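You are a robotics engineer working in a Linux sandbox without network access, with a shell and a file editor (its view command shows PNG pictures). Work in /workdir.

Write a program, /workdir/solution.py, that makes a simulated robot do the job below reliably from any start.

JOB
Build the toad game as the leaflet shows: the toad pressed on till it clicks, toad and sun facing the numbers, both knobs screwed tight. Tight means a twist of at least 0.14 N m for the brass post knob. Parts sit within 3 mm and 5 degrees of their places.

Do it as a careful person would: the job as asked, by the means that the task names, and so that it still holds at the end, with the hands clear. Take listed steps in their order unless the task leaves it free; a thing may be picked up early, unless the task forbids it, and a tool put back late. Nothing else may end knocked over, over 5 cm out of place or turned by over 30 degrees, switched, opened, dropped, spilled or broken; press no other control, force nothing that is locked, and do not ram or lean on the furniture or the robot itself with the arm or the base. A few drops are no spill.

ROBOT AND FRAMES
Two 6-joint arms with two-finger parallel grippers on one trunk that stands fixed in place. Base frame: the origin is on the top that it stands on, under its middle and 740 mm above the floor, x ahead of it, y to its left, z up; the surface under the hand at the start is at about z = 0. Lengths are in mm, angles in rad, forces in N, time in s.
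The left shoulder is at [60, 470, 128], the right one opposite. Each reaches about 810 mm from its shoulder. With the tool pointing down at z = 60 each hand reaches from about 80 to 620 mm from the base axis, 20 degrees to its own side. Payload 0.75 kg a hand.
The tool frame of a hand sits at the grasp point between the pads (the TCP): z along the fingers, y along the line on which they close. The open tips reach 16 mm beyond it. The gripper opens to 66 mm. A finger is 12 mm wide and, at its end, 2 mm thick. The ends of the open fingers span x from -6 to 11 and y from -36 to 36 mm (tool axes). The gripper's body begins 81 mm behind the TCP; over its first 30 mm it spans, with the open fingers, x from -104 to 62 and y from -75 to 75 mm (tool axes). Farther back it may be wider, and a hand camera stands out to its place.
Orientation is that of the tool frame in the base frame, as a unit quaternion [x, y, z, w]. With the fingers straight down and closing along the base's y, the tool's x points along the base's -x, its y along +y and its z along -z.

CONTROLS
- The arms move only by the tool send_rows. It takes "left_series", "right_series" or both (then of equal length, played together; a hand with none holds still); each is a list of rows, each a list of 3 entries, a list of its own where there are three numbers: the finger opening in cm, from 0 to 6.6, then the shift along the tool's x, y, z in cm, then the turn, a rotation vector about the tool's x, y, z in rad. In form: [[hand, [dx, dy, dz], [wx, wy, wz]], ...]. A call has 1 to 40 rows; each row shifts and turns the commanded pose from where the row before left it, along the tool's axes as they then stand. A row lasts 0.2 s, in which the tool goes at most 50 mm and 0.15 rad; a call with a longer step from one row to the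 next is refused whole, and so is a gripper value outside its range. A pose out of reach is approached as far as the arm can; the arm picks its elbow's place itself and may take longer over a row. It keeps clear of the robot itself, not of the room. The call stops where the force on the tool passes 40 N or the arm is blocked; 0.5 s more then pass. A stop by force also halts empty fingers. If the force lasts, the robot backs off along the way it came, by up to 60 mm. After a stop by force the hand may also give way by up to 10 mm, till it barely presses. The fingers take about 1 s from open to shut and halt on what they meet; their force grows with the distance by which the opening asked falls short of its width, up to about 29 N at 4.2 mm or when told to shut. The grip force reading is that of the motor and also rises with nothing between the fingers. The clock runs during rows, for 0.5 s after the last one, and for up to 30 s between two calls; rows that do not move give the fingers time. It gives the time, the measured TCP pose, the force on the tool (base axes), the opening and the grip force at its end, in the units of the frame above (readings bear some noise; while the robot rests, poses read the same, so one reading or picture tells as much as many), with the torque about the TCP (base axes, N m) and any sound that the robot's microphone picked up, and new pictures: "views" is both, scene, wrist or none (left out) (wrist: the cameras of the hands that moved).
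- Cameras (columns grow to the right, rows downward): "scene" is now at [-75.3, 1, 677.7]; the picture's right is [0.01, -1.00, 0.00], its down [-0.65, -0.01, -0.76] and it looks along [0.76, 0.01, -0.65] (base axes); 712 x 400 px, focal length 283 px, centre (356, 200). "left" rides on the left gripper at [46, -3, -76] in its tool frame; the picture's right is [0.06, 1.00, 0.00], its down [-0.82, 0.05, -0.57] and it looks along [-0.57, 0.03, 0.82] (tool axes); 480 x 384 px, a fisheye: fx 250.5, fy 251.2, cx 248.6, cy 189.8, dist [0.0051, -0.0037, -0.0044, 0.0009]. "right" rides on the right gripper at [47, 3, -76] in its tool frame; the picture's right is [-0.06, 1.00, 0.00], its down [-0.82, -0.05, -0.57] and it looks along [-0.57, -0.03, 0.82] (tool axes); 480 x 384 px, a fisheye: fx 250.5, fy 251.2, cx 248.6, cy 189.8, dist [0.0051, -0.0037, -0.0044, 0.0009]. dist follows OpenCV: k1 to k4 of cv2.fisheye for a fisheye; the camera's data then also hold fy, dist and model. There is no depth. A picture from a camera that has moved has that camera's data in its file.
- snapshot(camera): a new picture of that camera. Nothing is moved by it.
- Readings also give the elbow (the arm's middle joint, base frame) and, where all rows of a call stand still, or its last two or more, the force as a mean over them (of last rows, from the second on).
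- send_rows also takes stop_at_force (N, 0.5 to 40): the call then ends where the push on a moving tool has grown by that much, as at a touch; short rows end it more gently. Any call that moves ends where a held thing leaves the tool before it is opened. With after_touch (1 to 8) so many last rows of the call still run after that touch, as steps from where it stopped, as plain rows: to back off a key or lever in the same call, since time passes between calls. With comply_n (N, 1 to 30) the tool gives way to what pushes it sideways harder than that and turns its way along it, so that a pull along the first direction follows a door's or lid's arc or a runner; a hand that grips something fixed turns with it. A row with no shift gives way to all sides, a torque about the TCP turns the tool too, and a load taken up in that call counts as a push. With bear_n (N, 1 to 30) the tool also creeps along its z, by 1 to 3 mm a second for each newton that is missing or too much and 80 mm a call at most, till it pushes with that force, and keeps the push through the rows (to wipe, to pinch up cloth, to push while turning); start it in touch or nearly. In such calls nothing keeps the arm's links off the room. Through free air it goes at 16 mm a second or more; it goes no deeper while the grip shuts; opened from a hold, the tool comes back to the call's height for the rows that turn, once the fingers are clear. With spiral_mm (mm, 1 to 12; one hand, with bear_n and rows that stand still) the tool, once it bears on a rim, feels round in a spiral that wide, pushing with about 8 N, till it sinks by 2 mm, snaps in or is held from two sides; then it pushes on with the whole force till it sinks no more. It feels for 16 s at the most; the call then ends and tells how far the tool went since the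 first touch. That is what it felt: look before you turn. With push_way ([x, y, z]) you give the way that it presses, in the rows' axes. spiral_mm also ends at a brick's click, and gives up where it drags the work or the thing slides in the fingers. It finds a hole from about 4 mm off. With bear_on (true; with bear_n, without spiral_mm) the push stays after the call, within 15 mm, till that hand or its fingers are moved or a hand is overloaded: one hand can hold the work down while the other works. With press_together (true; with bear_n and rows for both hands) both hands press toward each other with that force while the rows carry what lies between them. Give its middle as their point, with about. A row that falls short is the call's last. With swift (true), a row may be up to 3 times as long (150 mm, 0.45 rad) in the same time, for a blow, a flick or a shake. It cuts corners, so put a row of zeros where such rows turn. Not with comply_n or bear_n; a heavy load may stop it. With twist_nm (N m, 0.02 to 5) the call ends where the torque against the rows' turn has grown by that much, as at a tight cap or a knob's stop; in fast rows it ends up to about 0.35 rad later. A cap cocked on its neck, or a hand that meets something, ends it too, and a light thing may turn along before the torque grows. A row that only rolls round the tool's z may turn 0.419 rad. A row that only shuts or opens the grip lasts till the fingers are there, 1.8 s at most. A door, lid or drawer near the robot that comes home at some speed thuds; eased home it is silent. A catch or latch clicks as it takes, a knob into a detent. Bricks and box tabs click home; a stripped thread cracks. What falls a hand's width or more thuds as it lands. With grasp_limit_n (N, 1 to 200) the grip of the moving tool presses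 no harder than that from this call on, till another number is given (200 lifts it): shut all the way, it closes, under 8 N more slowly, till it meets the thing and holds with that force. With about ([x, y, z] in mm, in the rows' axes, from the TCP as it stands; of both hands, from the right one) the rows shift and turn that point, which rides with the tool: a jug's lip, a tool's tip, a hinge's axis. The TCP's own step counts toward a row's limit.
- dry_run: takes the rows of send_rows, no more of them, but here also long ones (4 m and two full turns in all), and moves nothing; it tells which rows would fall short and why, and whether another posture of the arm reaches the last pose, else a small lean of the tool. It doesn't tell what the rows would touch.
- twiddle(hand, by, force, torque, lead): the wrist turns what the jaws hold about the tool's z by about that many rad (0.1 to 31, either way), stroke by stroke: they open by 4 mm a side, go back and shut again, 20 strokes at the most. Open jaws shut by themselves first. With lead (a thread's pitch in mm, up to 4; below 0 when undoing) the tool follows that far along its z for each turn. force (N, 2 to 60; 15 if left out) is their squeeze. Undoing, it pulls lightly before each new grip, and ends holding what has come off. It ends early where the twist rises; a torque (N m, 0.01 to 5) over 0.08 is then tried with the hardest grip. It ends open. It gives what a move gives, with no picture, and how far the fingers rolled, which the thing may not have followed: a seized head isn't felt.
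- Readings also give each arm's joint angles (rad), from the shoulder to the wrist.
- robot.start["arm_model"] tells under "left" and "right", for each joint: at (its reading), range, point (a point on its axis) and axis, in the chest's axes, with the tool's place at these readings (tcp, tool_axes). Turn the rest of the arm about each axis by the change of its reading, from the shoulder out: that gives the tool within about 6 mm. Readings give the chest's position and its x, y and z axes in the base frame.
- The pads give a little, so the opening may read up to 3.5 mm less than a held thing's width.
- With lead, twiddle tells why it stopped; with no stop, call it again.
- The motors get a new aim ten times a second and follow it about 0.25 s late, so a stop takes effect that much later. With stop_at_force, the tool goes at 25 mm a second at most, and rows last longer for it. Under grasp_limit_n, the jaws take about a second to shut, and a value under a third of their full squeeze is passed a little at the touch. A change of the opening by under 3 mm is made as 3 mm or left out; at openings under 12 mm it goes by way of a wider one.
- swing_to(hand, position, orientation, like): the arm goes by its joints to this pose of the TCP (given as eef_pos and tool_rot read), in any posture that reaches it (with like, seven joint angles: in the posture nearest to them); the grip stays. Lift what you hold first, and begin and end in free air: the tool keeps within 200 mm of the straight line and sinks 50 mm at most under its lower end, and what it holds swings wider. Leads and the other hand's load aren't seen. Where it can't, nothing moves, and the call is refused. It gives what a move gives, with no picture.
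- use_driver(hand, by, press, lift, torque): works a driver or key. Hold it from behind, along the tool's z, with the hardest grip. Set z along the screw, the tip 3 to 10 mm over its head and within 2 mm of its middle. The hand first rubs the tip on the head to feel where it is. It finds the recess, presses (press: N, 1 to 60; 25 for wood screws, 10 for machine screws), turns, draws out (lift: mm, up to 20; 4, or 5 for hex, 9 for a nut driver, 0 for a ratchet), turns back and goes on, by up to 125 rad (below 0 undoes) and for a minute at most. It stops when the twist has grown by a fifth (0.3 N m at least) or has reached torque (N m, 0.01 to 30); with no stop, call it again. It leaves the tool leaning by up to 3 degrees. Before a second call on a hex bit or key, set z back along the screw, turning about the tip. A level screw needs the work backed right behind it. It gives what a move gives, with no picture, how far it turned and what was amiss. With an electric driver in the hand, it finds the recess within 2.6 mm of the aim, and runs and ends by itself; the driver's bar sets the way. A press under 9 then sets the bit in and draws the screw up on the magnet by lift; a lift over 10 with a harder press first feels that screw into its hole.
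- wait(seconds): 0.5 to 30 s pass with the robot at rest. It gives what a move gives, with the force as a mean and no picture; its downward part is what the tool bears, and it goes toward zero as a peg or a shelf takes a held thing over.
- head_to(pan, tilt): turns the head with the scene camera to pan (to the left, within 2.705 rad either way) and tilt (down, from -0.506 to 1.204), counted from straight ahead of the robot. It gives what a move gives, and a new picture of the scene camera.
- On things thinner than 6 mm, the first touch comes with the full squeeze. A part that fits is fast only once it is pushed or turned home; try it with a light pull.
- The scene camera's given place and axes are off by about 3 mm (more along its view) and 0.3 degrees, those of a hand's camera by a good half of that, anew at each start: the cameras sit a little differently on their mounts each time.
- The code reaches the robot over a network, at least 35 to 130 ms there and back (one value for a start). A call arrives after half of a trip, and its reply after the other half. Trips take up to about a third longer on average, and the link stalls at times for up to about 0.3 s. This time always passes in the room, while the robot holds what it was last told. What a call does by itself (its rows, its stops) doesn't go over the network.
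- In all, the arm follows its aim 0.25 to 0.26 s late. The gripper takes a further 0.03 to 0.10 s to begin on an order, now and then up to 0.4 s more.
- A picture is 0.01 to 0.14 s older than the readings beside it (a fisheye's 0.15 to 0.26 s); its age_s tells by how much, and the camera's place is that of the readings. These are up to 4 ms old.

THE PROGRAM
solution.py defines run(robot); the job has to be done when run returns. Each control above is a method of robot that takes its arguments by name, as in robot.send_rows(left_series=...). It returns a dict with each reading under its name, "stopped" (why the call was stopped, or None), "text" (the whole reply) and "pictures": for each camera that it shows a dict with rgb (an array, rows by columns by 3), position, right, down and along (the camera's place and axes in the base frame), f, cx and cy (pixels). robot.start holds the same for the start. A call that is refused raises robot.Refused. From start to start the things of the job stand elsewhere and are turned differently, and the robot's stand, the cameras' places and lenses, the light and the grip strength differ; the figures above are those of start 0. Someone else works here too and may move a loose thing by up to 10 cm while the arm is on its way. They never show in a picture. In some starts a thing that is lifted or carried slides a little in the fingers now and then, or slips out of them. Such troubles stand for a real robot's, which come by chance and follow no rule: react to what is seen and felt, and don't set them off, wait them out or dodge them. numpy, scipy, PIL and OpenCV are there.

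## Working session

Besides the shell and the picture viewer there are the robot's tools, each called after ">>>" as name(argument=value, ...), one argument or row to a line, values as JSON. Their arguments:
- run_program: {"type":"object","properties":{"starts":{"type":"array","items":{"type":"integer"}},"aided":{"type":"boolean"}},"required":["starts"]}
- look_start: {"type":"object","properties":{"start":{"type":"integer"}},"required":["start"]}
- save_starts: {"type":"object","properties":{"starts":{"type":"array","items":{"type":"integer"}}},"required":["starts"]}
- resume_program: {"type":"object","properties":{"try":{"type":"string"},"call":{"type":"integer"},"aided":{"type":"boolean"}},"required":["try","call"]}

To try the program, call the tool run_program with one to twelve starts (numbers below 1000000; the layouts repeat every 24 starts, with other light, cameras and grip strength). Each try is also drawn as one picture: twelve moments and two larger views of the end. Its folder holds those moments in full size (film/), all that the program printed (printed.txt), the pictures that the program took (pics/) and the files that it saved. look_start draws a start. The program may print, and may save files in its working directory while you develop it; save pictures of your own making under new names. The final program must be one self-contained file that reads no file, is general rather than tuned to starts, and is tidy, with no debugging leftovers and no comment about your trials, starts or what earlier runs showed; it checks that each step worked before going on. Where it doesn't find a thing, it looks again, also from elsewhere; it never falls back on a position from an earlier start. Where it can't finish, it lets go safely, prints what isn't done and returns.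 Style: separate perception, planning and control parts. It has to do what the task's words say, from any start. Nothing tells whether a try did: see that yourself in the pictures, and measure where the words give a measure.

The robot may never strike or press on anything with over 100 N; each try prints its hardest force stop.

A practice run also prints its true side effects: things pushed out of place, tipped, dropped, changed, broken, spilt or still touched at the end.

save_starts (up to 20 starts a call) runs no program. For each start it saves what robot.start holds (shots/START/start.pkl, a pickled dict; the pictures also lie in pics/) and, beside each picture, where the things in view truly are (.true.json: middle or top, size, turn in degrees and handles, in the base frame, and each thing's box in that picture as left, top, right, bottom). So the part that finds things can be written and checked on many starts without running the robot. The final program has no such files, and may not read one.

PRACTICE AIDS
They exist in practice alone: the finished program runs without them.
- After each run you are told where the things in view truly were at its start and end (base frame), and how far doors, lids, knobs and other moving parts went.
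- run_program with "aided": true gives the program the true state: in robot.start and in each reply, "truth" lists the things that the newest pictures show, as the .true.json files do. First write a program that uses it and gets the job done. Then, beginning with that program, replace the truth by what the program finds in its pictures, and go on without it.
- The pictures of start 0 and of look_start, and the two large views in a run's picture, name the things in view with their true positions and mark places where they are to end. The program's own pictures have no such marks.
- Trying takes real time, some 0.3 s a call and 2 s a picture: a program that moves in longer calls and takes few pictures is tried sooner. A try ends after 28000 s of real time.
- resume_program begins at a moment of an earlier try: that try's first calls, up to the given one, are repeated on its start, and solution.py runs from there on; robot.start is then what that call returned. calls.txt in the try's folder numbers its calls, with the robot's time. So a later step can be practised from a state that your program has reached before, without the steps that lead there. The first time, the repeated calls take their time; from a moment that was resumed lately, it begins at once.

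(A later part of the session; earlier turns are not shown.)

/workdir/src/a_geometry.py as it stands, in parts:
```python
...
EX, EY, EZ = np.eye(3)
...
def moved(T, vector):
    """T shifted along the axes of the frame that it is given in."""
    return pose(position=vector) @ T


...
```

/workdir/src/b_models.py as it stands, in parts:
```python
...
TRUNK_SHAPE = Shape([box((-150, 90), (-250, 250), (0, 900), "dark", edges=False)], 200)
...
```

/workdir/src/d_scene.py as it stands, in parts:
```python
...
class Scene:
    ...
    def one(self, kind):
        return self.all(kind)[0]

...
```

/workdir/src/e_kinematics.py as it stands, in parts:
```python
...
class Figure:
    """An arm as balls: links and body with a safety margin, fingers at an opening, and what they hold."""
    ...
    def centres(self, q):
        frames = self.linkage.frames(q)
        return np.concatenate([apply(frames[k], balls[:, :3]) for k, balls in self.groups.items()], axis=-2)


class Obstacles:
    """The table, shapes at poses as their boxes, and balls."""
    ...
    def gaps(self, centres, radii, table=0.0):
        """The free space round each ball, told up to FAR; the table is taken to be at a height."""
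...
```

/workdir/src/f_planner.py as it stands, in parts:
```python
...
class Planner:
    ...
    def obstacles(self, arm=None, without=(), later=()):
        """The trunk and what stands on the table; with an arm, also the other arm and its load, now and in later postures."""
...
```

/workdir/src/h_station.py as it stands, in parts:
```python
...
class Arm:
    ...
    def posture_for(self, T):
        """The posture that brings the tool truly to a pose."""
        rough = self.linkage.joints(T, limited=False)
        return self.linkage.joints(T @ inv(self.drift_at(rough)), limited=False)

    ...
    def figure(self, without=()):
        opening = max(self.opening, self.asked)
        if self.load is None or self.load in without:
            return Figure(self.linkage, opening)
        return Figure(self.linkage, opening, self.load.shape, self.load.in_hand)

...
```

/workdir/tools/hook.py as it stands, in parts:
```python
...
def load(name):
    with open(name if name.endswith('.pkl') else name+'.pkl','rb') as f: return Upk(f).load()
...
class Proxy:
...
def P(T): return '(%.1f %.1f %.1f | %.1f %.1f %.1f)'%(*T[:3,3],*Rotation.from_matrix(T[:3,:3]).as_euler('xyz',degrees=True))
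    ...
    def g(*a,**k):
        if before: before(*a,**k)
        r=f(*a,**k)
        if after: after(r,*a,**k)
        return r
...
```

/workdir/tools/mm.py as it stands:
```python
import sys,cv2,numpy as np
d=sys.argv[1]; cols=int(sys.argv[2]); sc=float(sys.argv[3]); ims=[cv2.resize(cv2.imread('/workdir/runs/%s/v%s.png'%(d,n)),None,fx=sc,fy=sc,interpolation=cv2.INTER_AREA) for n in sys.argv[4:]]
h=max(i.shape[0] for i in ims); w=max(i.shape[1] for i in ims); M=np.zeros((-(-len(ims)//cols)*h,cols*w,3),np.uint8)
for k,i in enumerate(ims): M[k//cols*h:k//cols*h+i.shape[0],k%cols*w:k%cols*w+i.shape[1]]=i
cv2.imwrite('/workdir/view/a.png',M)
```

View /workdir/view/a.png

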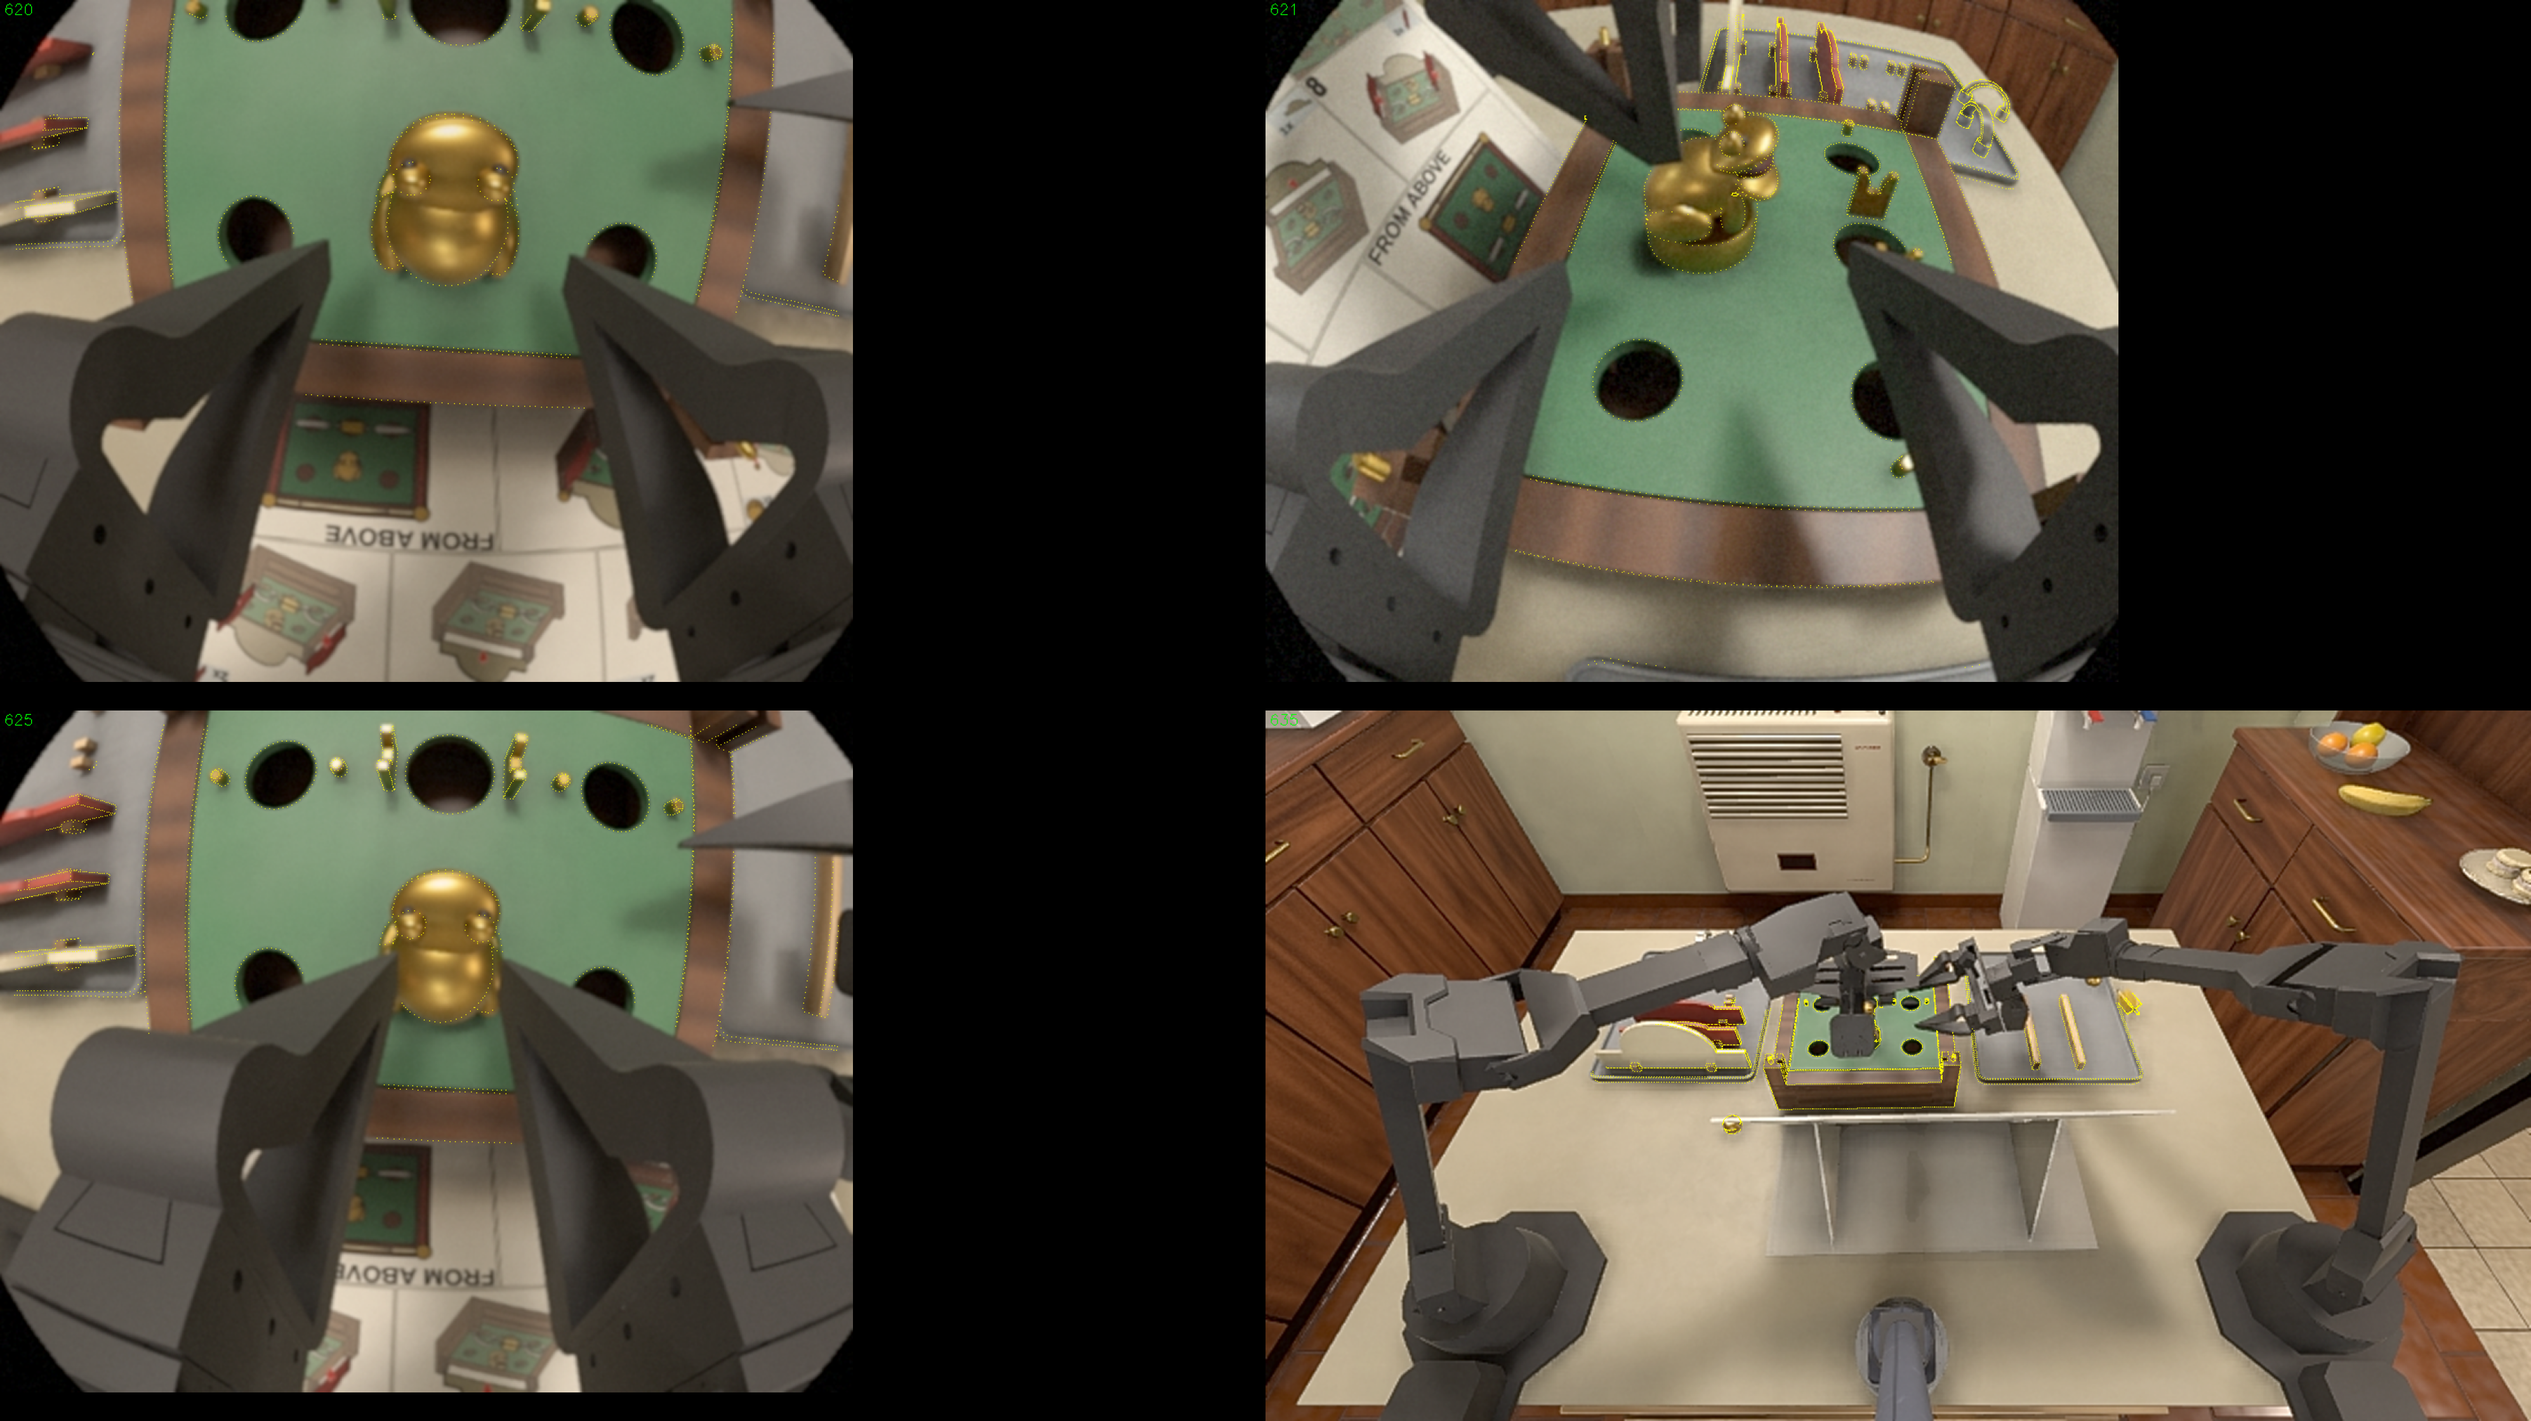

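```bash
cd /workdir; cat tools/hook.py; cat tools/x_full.py; cat tools/build.py
```

```text
# ---- development hooks
import builtins,pickle,time,sys,io,os,glob,json,traceback
np.set_printoptions(suppress=True,precision=2,linewidth=200)
G=globals(); DEV=dict(robot=None,calls=0,t=0.0,t0=time.time(),n=0,truth={},log=None)
def log(*a):
    if DEV['log'] is None: DEV['log']=open('log.txt','a') if DEV['robot'] is not None else sys.stdout
    builtins.print('[%d %.0f %.0f]'%(DEV['calls'],DEV['t'],time.time()-DEV['t0']),*a,file=DEV['log'],flush=True)
class Pk(pickle.Pickler):
    def persistent_id(s,o):
        if isinstance(o,type) and G.get(o.__name__) is o and o.__module__==Scene.__module__: return ('g',o.__name__)
        if isinstance(o,Shape):
            for k,v in SHAPES.items():
                if v is o: return ('s',k)
            if o is TRUNK_SHAPE: return ('g','TRUNK_SHAPE')
            if o is UPPER_ARM_SHAPE: return ('g','UPPER_ARM_SHAPE')
            if o is FOREARM_SHAPE: return ('g','FOREARM_SHAPE')
            if len(o.solids)==9: return ('h',int(round(2*np.abs(o.solids[0].corners[:,1]).min())))
        if isinstance(o,Proxy): return ('r',)
class Upk(pickle.Unpickler):
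    def persistent_load(s,p):
        return G[p[1]] if p[0]=='g' else SHAPES[p[1]] if p[0]=='s' else hand_shape(p[1]) if p[0]=='h' else DEV['robot']
def _pic_get(s): d=dict(s.__dict__); d['_maps']={}; d.pop('tone'); return d
def _pic_set(s,d): s.__dict__.update(d); s.tone=cv2.GaussianBlur(np.sqrt(s.rgb.astype(np.float32)/255+0.02),(0,0),0.6)
Picture.__getstate__=_pic_get; Picture.__setstate__=_pic_set
def _view_get(s): d=dict(s.__dict__); d['blind']=(np.packbits(s.blind>0),s.blind.shape); return d
def _view_set(s,d): s.__dict__.update(d); s.blind=np.unpackbits(d['blind'][0])[:np.prod(d['blind'][1])].reshape(d['blind'][1])
View.__getstate__=_view_get; View.__setstate__=_view_set
def _arm_get(s): d=dict(s.__dict__); d['_blinds']={}; return d
Arm.__getstate__=_arm_get
def dump(name,o):
    with open(name+'.pkl','wb') as f: Pk(f).dump(o)
def load(name):
    with open(name if name.endswith('.pkl') else name+'.pkl','rb') as f: return Upk(f).load()
KN={'toad game cabinet':'cabinet','cream sun board':'sun board','red side board':'side board','pale divider':'divider','green deck':'deck','yellow paddle wheel':'wheel','chrome bridge':'bridge','brass toad':'toad','brass post knob':'knob','toad game leaflet':'leaflet'}
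class Proxy:
    def __init__(s,r): s._r=r; s.start=r.start; s.Refused=r.Refused; DEV['robot']=s; s.last=r.start
    def __getattr__(s,name):
        f=getattr(s._r,name)
        def call(**k):
            DEV['calls']+=1
            try: r=f(**k)
            except s.Refused as e: log('REFUSED',name,str(e)[:200]); raise
            s.last=r
            if name=='swing_to' and r['t']-DEV['t']>1.6: log('slow swing %.1f'%(r['t']-DEV['t']))
            if 't' in r: DEV['t']=r['t']
            if r.get('truth'): DEV['truth']=r['truth']
            if r.get('stopped') or name in('twiddle',) or any(w in r.get('text','').lower() for w in('heard',)): log('REPLY',name,r.get('stopped'),'|',[l for l in r['text'].split('\n') if not l.startswith(('left_','right_','chest','head','t:'))])
            return r
        return call
def draw(view,s=2,gamma=0.75,roi=None,items=None,col=(0,255,255),blind=False):
    im=(255*(view.picture.rgb[:,:,::-1]/255.)**gamma).astype(np.uint8)
    if blind: im[view.blind>0,2]+=40
    im=cv2.resize(im,None,fx=s,fy=s,interpolation=cv2.INTER_CUBIC)
    for it in items if items is not None else [i for i in view.items if isinstance(i,Thing)]:
        idx,_=view.edges(it); u=np.round((view.pixels(apply(it.T,it.shape.point[idx]))+0.5)*s-0.5).astype(int)
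        u=u[(u[:,0]>=0)&(u[:,1]>=0)&(u[:,0]<im.shape[1]-1)&(u[:,1]<im.shape[0]-1)]
        for dx in range(1+(s>3)):
            for dy in range(1+(s>3)): im[u[:,1]+dy,u[:,0]+dx]=col
    if roi is not None:
        x,y,w,h=[int(v) for v in roi]; o=np.zeros((h*s,w*s,3),np.uint8); x=max(x,0);y=max(y,0); c=im[y*s:(y+h)*s,x*s:(x+w)*s]; o[:c.shape[0],:c.shape[1]]=c; im=o
    return im
def montage(ims,cols,f='/workdir/view/a.png',labels=None):
    h=max(i.shape[0] for i in ims); w=max(i.shape[1] for i in ims); rows=(len(ims)+cols-1)//cols
    M=np.zeros((rows*h,cols*w,3),np.uint8)
    for k,i in enumerate(ims):
        M[k//cols*h:k//cols*h+i.shape[0],k%cols*w:k%cols*w+i.shape[1]]=i
        if labels: cv2.putText(M,str(labels[k]),(k%cols*w+4,k//cols*h+14),cv2.FONT_HERSHEY_SIMPLEX,0.5,(0,255,0),1)
    cv2.imwrite(f,M)
def P(T): return '(%.1f %.1f %.1f | %.1f %.1f %.1f)'%(*T[:3,3],*Rotation.from_matrix(T[:3,:3]).as_euler('xyz',degrees=True))
def S(step): return '(%.2f %.2f %.2f | %.2f %.2f %.2f)'%(*step[:3],*(step[3:]/DEG))
def wrap_method(cls,name,after=None,before=None):
    f=cls.__dict__[name]; static=isinstance(f,staticmethod); f=f.__func__ if static else f
    def g(*a,**k):
        if before: before(*a,**k)
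        r=f(*a,**k)
        if after: after(r,*a,**k)
        return r
    setattr(cls,name,staticmethod(g) if static else g)
def true_of(thing):
    c=[t for t in DEV['truth'].get('things',[]) if KN.get(t['name'],'tray') in thing.kind] if isinstance(DEV['truth'],dict) else [t for t in DEV['truth'] if KN.get(t['name'],'tray') in thing.kind]
    return min(c,key=lambda t:norm(np.subtract(t['centre'],thing.middle))) if c else None
def resume(robot,path):
    robot=Proxy(robot); J=load('/workdir/runs/'+path); DEV['calls']=int(path.split('/c')[-1]); DEV['t']=robot.start['t']
    if not isinstance(J,Job):
        J.station.__dict__.setdefault('sounds',''); J=Job(J.station,J.planner); J.parts=J.scene.all(*[s.kind for s in STEPS]); J.site=J.scene.one('cabinet').T
    DEV['J']=J
    for t in J.scene.things+J.parts:
        t.__dict__.setdefault('failed_grasps',[])
        if t.held: t.carrier.__dict__.setdefault('troubles',0)
    J.planner.__dict__.setdefault('random',np.random.default_rng(0))
    for a in J.station.arms:
        if 'bias' not in a.__dict__: a.__dict__.pop('lags',0); a.bias=np.zeros(6)
        a.__dict__.setdefault('tare',np.eye(4)); a.note(robot.start)
    return J
def fresh(robot):
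    st=Station(Proxy(robot),Scene()); DEV['J']=Job(st,Planner(st.scene,st.arms)); return DEV['J']
def truth():
    t=DEV['truth']; return t.get('things',[]) if isinstance(t,dict) else t
def TR(*kinds):
    for th in DEV['J'].scene.all(*kinds):
        t=true_of(th)
        if t: log('  true',th.kind,t['centre'],t['yaw'],t['tilt'],t['foot_top_z'],'believed',P(th.T),np.round(th.middle))
def mark(J): dump('c%d'%DEV['calls'],J); log('CHECKPOINT')
PICS=[]
def shot(v,label='',thing=None,size=None):
    im=draw(v,2,items=[i for i in v.items if isinstance(i,Thing) and i.kind!='leaflet']); cv2.putText(im,'%d %s'%(DEV['calls'],label),(4,16),0,0.55,(0,255,0),1); cv2.imwrite('v%03d.png'%DEV['calls'],im)
DEPTH={'divider':48,'deck':48,'toad':12,'wheel':10,'bridge':9,'sun board':40,'side board':40,'knob':12.5}

def MS(spot,th):
    d=spot.misses(th); return 'x %.1f..%.1f y %.1f..%.1f z %.1f..%.1f'%tuple(np.c_[d.min(0),d.max(0)].ravel())
def G2(g): return 'pad%s lean%.0f w%.0f'%(np.round(apply(g.pose,PAD)).astype(int),math.degrees(math.acos(np.clip(-g.pose[2,2],-1,1))),g.width)
CUR={}
def verbose():
    G['print']=lambda *a:(log('PRINT',*a),sys.stdout.write('[%d] '%DEV['calls']+' '.join(map(str,a))+'\n'))
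    wrap_method(Router,'route',lambda r,s,*a:log('ROUTE',s.thing.kind,r.hold.arm.side,r.way,'%.1f'%r.cost,G2(r.hold.grasp),P(r.target),r.taker and G2(r.taker.grasp)))
    wrap_method(Fitter,'insert',before=lambda s,th,spot,lips:CUR.update(spot=spot),after=lambda r,s,th,spot,lips:log('INSERTED',th.kind,MS(spot,th)))
    wrap_method(Fitter,'watch',before=lambda s,th,*a:CUR.update(pre=MS(CUR['spot'],th)),after=lambda r,s,th,*a:log('watch',CUR['pre'],'|',MS(CUR['spot'],th),np.round(s.scene.evidence(r[-2:],th),2)))
    wrap_method(Fitter,'observe',lambda r,s,th,spot,*a,**k:log('observed',len(r),MS(spot,th),S(step_between(shift(*PAD),th.carrier.link.T)),spot.base and np.round(s.scene.evidence(r,spot.base),2)))
    wrap_method(Fitter,'lower',lambda r,s,th,T,*a,**k:log('lowered',S(step_between(T,th.carrier.arm.T)),th.carrier.arm.force))
    wrap_method(Fitter,'check_sight',lambda r,s,th,views:(log('sight',th.kind,r,np.round(s.scene.evidence(views,th),2),P(th.T),MS(CUR['spot'],th) if CUR.get('seat') else ''),r or TR(th.kind)))
    wrap_method(Fitter,'check_seat',before=lambda *a:CUR.update(seat=1),after=lambda r,s,th,spot:(CUR.update(seat=0),TR(th.kind,'cabinet')))
    wrap_method(Scene,'find_in_hand',before=lambda s,th,v:CUR.update(ih=th.in_hand),after=lambda r,s,th,v:log('in hand',S(step_between(CUR['ih'],th.in_hand))))
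    wrap_method(Scene,'search',lambda r,s,th,views,*a:log('search',th.kind,r,P(th.T),np.round(s.evidence(views,th),2)))
    wrap_method(Scene,'find_near',lambda r,s,th,view:log('find_near',th.kind,r,P(th.T),np.round(s.evidence([view],th),2)))
    wrap_method(Planner,'next_pull',lambda r,s,goal:log('pull',len(r[0]),P(r[0][-1]),'goal',P(goal),'crowd %.0f'%s.crowding(r[0]).max(),[P(g) for g in r[1]]))
    wrap_method(Hauler,'haul',lambda r,s,track:(log('hauled',P(s.scene.one('cabinet').T),[a.opening for a in s.arms]),TR('cabinet')))
    wrap_method(Planner,'free_spot',lambda r,s,arm:log('free spot',P(r.T)))
    wrap_method(Scout,'check_table',lambda r,s:log('table',[(t.kind,np.round(s.scene.evidence([VIEWS[-1][1]],t)[0],2).item()) for t in s.scene.all(*FURNITURE,'leaflet')]))
    wrap_method(Fastener,'stroke',lambda r,s,arm,k,spot,gently:(log('stroke',r,'%.1f'%spot.misses(k)[0,2],gently),TR('knob')))
    wrap_method(Fastener,'tighten',lambda r,s,arm,k:log('tighten',r,'%.2f'%arm.twist))
    wrap_method(Station,'settle',lambda r,s,arm,T,*a,**k:r>1.5*k.get('tolerance',.5) and log('settle miss',arm.side,'%.1f'%r,np.round(arm.T[:3,3]-T[:3,3],1),arm.force,'q',np.round(arm.posture,2),'dq',np.round(1e3*(arm.posture-arm.posture_for(T))),'bias',np.round(1e3*arm.bias)))
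    def _fol(r,s,paths,pace=32.0,*a,**k):
        if pace==3.0: arm=list(paths)[0]; log('slow follow rise %.1f'%(arm.T[2,3]-CUR['z']),arm.force)
    wrap_method(Station,'follow',_fol,before=lambda s,paths,*a,**k:CUR.update(z=list(paths)[0].T[2,3]))
    wrap_method(Router,'any_hold',lambda r,s:log('TIGHT',r.arm.side,G2(r.grasp)))
    wrap_method(Job,'survey',lambda r,s:TR(*SHAPES))
    wrap_method(Job,'persist',before=lambda s,action,*a:(log('=====',action.__name__,a and a[0].kind),action.__name__!='survey' and mark(s)))
    wrap_method(Station,'set_fingers',lambda r,s,arms,o:log('fingers',o,[a.opening for a in arms]) if o==0 else 0)
    def keep(r,s,*a): VIEWS.append((DEV['calls'],r)); flush(3)
    wrap_method(Station,'look',keep)
VIEWS=[]
def flush(n=0):
    while len(VIEWS)>n:
        c,v=VIEWS.pop(0); dump('v%03d'%c,v); cv2.imwrite('v%03d.png'%c,LAST.pop(id(v)) if id(v) in LAST else v.picture.rgb[:,:,::-1])
LAST={}
def _rf(r,s,views,*a,**k):
    for c,v in VIEWS:
        if any(v is w for w in views):
            im=draw(v,2,items=[i for i in v.items if isinstance(i,Thing) and i.kind!='leaflet']); cv2.putText(im,str(c),(4,16),0,0.55,(0,255,0),1); LAST[id(v)]=im
wrap_method(Scene,'refine',_rf)
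def guarded(f):
    def run(robot):
        try: f(robot)
        except Exception: log(traceback.format_exc()[-900:]); print('CRASH'); mark(DEV['J'])
        finally: flush()
    return run
def finish(J,skip=False):
    try:
        if not skip: J.build()
        else:
            for step in STEPS:
                if J.open_places[step.kind] and (step.kind!='toad' or not any(k.middle[1]>100 for k in J.scene.all('knob'))): J.take_step(step)
                while J.open_places[step.kind]: J.persist(J.build_in,step)
    except Trouble as e: print('Stopped',e)
    J.persist(J.clear_hands); print('open',{k:len(v) for k,v in J.open_places.items() if v},'calls',DEV['calls'],'t %.0f'%DEV['t'],'real %.0f'%(time.time()-DEV['t0']))
def pin_all(sc):
    for st in STEPS[:7]:
        for t in sc.all(st.kind):
            if t.carrier is not None and getattr(t.carrier,'kind','')==st.base:
                b=sc.one(st.base); t.pin(Spot(b,b.T@min(st.places,key=lambda p:norm(p[:3,3]-t.link.T[:3,3]))))
verbose(); Job.ATTEMPTS=8
@guarded
def run(robot): finish(fresh(robot))
import sys,glob
src='\n\n'.join(open(f).read().strip('\n')+'\n' for f in sorted(glob.glob('/workdir/src/*.py')))
if len(sys.argv)>1:
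    src+='\n\n'+open('/workdir/tools/hook.py').read()+'\n\n'+open('/workdir/tools/%s.py'%sys.argv[1]).read()
open('/workdir/solution.py','w').write(src); compile(src,'solution.py','exec'); print(src.count('\n'),'lines')
```

```bash
cd /workdir; cat > /tmp/a.py <<'E'
exec(open('/workdir/tools/mv.py').read())
import glob,re
J=load('/workdir/runs/064_start303/c633'); L,R=J.station.arms; pl=J.planner
print('L',P(L.T),np.round(L.posture,2),'R',P(R.T),np.round(R.posture,2))
for dz in (0,-15,-25,-35,-45):
    T=moved(L.T,dz*EZ); q=L.posture_for(T); f=Figure(L.linkage,24); g=R.figure()
    d=cdist(f.centres(q),g.centres(R.posture))-g.radii-f.radii[:,None]; i,j=np.unravel_index(np.argmin(d),d.shape)
    gp=pl.obstacles(without=[J.scene.one('toad')]).gaps(f.centres(q),f.radii)
    print(dz,'arms %.1f'%d.min(),i,j,np.round(f.centres(q)[i]),np.round(g.centres(R.posture)[j]),'things %.1f'%gp.min(),gp.argmin(), 'links',np.round(gp[:35].min()))
E
python3 /tmp/a.py; grep -l "hardest press" runs/*/log.txt runs/*/printed.txt 2>/dev/null; for f in $(grep -l "hardest press" runs/0[4-6]*/log.txt 2>/dev/null); do echo $f; grep "hardest press" $f | head -1 | cut -c1-420; done
```

```text
L (392.6 50.4 156.0 | 178.5 -21.6 1.0) [ 1.01  0.47  1.18 -0.32  1.28 -2.05] R (411.5 -33.0 128.9 | 172.6 -66.6 104.2) [0.6  0.49 1.64 1.45 0.96 1.09]
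0 arms 57.5 48 68 [385.  32. 163.] [374. -21. 129.] things 40.0 0 links 40.0
-15 arms 50.1 51 68 [380.  30. 154.] [374. -21. 129.] things 40.0 0 links 40.0
-25 arms 45.9 54 68 [374.  28. 153.] [374. -21. 129.] things 37.9 65 links 39.0
-35 arms 42.3 54 68 [374.  28. 143.] [374. -21. 129.] things 28.0 65 links 30.0
-45 arms 38.6 57 68 [368.  25. 143.] [374. -21. 129.] things 18.3 65 links 20.0
runs/053_start203/log.txt
runs/062_start286/log.txt
runs/064_start303/printed.txt
runs/053_start203/log.txt
[560 946 2344] REPLY send_rows stopped in row 23 (left hand): the arm was blocked; the commanded pose is now the measured one | ["left joints allow a turn about the tool's z of: [0.0, 0.0]", 'the left upper arm leant on something, up to 34 N', 'hardest press of base, trunk or arm so far: 47 N', 'stops so far: 1', 'stopped in row 23 (left hand): the arm was blocked; the commanded pose is now the measured one']
runs/062_start286/log.txt
[1096 1710 2626] REPLY send_rows stopped in row 14 (right hand): the arm was blocked (hand on something outside); the commanded pose is now the measured one | ["right joints allow a turn about the tool's z of: [3.665, -2.443]", 'the right wrist leant on something, up to 47 N', 'hardest press of base, trunk or arm so far: 46 N', 'stops so far: 1', 'stopped in row 14 (right hand): the arm was blocked (hand on something
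```

```bash
cd /workdir; grep -n REPLY runs/064_start303/printed.txt | head -8 | cut -c1-260; ls runs/064_start303 | grep "^v5[4-7].*png" | tr '\n' ' '; cat > /tmp/a.py <<'E'
exec(open('/workdir/tools/mv.py').read())
J=load('/workdir/runs/064_start303/c498'); L,R=J.station.arms; pl=J.planner
for t in J.scene.things: print(t.kind,P(t.T))
for q in ([1.04,0.79,0.88,-0.2,0.85,0.17],):
  q=np.array(q)
  for dq in (0,1):
    qq=q-dq*np.array([14,-21,7,4,-5,-6])*1e-3
    f=Figure(R.linkage,42); c=f.centres(qq)
    for t in J.scene.things+[None]:
        ob=Obstacles([(t.shape,t.T)] if t else [(TRUNK_SHAPE,np.eye(4))]); g=ob.gaps(c,f.radii,table=-1e3)
        if g.min()<39: print(dq,t.kind if t else 'trunk','%.1f'%g.min(),g.argmin(),np.round(c[g.argmin()]),f.radii[g.argmin()])
print(np.round(c[:22]))
E
python3 /tmp/a.py; grep -n "leaflet\|TRUNK" src/b_models.py
```

```text
260:[630 1034 1458] REPLY send_rows None | ["left joints allow a turn about the tool's z of: [1.047, -5.061]", 'heard: snap', 'hardest press of base, trunk or arm so far: 40 N']
515:[1173 1839 2568] REPLY send_rows stopped in row 14 (left hand): the torque grew by the amount asked; the commanded pose is now the measured one | ["left joints allow a turn about the tool's z of: [3.665, -2.443]", 'hardest press of base, trunk or arm so fa
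523:[1184 1851 2587] REPLY send_rows stopped in row 4 (left hand): the torque grew by the amount asked; the commanded pose is now the measured one | ["left joints allow a turn about the tool's z of: [4.363, -1.571]", 'hardest press of base, trunk or arm so far
587:[1347 2080 2951] REPLY send_rows stopped in row 19 (right hand): the torque grew by the amount asked; the commanded pose is now the measured one | ["right joints allow a turn about the tool's z of: [2.967, -2.967]", 'hardest press of base, trunk or arm so 
595:[1363 2094 2975] REPLY send_rows stopped in row 3 (right hand): the torque grew by the amount asked; the commanded pose is now the measured one | ["right joints allow a turn about the tool's z of: [3.665, -2.269]", 'hardest press of base, trunk or arm so f
v540.png v543.png v546.png v550.png v554.png v557.png v576.png v579.png cabinet (429.8 52.2 -0.0 | -0.0 0.0 90.6)
deck (430.2 52.3 58.1 | -0.0 -0.1 90.5)
deck tray (512.6 -248.3 0.0 | 0.0 0.0 89.9)
leaflet (200.7 -41.3 0.0 | 0.0 0.0 92.4)
board tray (520.2 358.1 0.0 | 0.0 -0.0 89.1)
sun board (398.3 354.1 5.0 | 0.0 -0.0 89.7)
side board (444.7 355.2 5.0 | 0.0 -0.0 89.8)
side board (488.0 355.2 5.0 | 0.0 -0.0 91.4)
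divider (430.2 17.2 10.0 | 0.0 0.0 -179.4)
toad (607.7 -166.2 6.1 | -2.1 3.2 95.2)
wheel (532.1 -399.9 -0.0 | -0.0 0.0 -162.4)
knob (585.2 -347.5 3.7 | -1.5 -2.7 -0.4)
bridge (637.5 296.3 5.0 | 0.0 -0.0 89.5)
bridge (681.9 372.9 3.6 | 2.1 -5.4 173.9)
divider (429.5 87.2 10.0 | -0.0 -0.0 0.6)
knob (286.4 249.0 0.0 | 0.0 0.0 -139.5)
0 deck 17.6 66 [449.  84.  98.] 1.8
0 leaflet 2.1 10 [ 189. -250.  297.] 46.0
0 divider 35.5 36 [409. 107.  89.] 1.8
1 deck 6.1 65 [459.  81.  88.] 1.8
1 leaflet 2.8 10 [ 194. -249.  291.] 46.0
1 divider 22.5 36 [418. 101.  77.] 1.8
[[  86. -427.  176.]
 [  97. -410.  195.]
 [ 107. -393.  214.]
 [ 117. -376.  233.]
 [ 127. -359.  251.]
 [ 137. -343.  270.]
 [ 148. -326.  289.]
 [ 158. -309.  307.]
 [ 175. -281.  324.]
 [ 184. -265.  308.]
 [ 194. -249.  291.]
 [ 210. -223.  288.]
 [ 225. -198.  285.]
 [ 241. -172.  281.]
 [ 252. -153.  279.]
 [ 264. -134.  276.]
 [ 275. -115.  274.]
 [ 287.  -96.  271.]
 [ 302.  -70.  268.]
 [ 318.  -45.  264.]
 [ 333.  -19.  261.]
 [ 349.    6.  257.]]
102:def leaflet_shape():
136:    "bridge": bridge_shape(), "knob": knob_shape(), "leaflet": leaflet_shape(),
144:# The leaflet's steps in their order: the part, what it goes on, its places there, and the heights over them at which it may catch.
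158:TRUNK_SHAPE = Shape([box((-150, 90), (-250, 250), (0, 900), "dark", edges=False)], 200)
```

```bash
cd /workdir; sed -n 98,112p src/b_models.py; sed -n 150,208p src/b_models.py; grep -n "true leaflet" runs/064_start*/printed.txt | cut -c1-200;  python3 tools/mm.py 064_start303 1 1.0 550 557 && echo ok; ls runs/064_start303/film
```

```text
        solids.append(Solid([(*rim[j], z) for rim in (outer, inner) for j in (k - 1, k) for z in (0, RIM_Z)], "grey"))
    return Shape(solids + extras, 4.0)


def leaflet_shape():
    panel = shift(0, -92, 2) @ turn(EX, -29.6 * DEG)
    solids = [box((-210, 210), (-96, 96), (0, 1.5), "paper"), box((-210, 210), (-1, 1), (0, 302), "paper", place=panel)]
    for side in SIGNS:
        strut = [(126 * side + t, y, z) for t in SIGNS for y, z in ((-88, 1.5), (84, 1.5), (28, 208))]
        solids.append(Solid(apply(inv(panel), strut), "paper", panel))
    return Shape(solids, 6.0)


def finger_solids(opening):
    """Both fingers in the tool frame."""
    Step("wheel", "deck", [shift(0, -45, 14.8)], (19,)),
    Step("bridge", "deck", [shift(70 * side, -45, 8) for side in SIGNS], (9,)),
    Step("sun board", "cabinet", [shift(0, 99.1, WALL_Z)], (40,)),
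    Step("side board", "cabinet", [flat(122 * side, 0, math.pi / 2, WALL_Z) for side in SIGNS], (40,)),
    Step("knob", "cabinet", [shift(124.6 * side, 101, POST_Z) for side in SIGNS], (12,)),
]

# The room round the head's post, out of which the robot would steer an arm by itself.
TRUNK_SHAPE = Shape([box((-150, 90), (-250, 250), (0, 900), "dark", edges=False)], 200)
UPPER_ARM_SHAPE = Shape([box((-24, 24), (-24, 24), (0, 300), "dark", edges=False), box((-30, 90), (-42, 42), (265, 335), "dark", edges=False)], 30)
FOREARM_SHAPE = Shape([box((-half, half), (-half, half), zs, "dark", edges=False) for half, zs in ((38, (0, 80)), (24, (80, 190)), (38, (190, 330)))], 30)
OPEN, PAD = 66.0, np.array([3.0, 0.0, 8.0])
UPPER_ARM, FOREARM, HAND = (60.0, 0.0, 300.0), 300.0, 199.7
JOINT_AXES = (EZ, EY, EY, EZ, EY, EZ)
JOINT_LOW = np.array([-2.9, -1.7, 0.6, -2.9, 0.2, -2.92])
JOINT_HIGH = np.array([2.9, 1.15, 2.95, 2.9, 2.1, 2.92])
JOINT_WEIGHT = np.array([550.0, 500.0, 400.0, 200.0, 220.0, 110.0])


class Linkage:
    """The kinematics of one arm; all methods take stacks of joint vectors or poses too."""

    def __init__(self, shoulder):
        self.shoulder = np.asarray(shoulder, float)
        mirror = -np.sign(shoulder[1])
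        self.signs = np.array([mirror, 1, 1, mirror, 1, mirror])
        self.lengths = [pose(position=p) for p in (shoulder, 0 * EZ, UPPER_ARM, FOREARM * EZ, 0 * EZ, 0 * EZ)]

    def frames(self, q):
        T, frames = np.eye(4), []
        for k, axis in enumerate(JOINT_AXES):
            T = T @ self.lengths[k] @ turn(axis, self.signs[k] * q[..., k])
            frames.append(T)
        return frames + [T @ shift(z=HAND)]

    def tool(self, q):
        return self.frames(q)[-1]

    @staticmethod
    def outreach(q):
        """How far the wrist stands out from the shoulder's upright axis."""
        return UPPER_ARM[0] * np.cos(q[..., 1]) + UPPER_ARM[2] * np.sin(q[..., 1]) + FOREARM * np.sin(q[..., 1] + q[..., 2])

    def joints(self, T, limited=True):
        """The elbow-up joint angles for tool poses; nan where there are none."""
        R = T[..., :3, :3]
        wrist = T[..., :3, 3] - HAND * R[..., 2] - self.shoulder
        upper, knee = norm(UPPER_ARM), math.atan2(UPPER_ARM[0], UPPER_ARM[2])
        cosine = (np.sum(wrist ** 2, axis=-1) - upper ** 2 - FOREARM ** 2) / (2 * upper * FOREARM)
        bend = np.arccos(np.clip(cosine, -1, 1))
        heading = np.arctan2(wrist[..., 1], wrist[..., 0])
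        lean = (np.arctan2(np.hypot(wrist[..., 0], wrist[..., 1]), wrist[..., 2])
                - np.arctan2(FOREARM * np.sin(bend), upper + FOREARM * np.cos(bend)))
        M = (turn(EY, -lean - bend) @ turn(EZ, -heading))[..., :3, :3] @ R
        q = self.signs * np.stack([heading, lean - knee, bend + knee, np.arctan2(M[..., 1, 2], M[..., 0, 2]),
                                   np.arccos(np.clip(M[..., 2, 2], -1, 1)), np.arctan2(M[..., 2, 1], -M[..., 2, 0])], axis=-1)
        if limited:
            q[np.any((q < JOINT_LOW) | (q > JOINT_HIGH), axis=-1)] = np.nan
        return q
ok
00_0s.png
01_58s.png
02_141s.png
03_269s.png
04_443s.png
05_648s.png
06_854s.png
07_1021s.png
08_1188s.png
09_1490s.png
10_1774s.png
11_2106s.png
```

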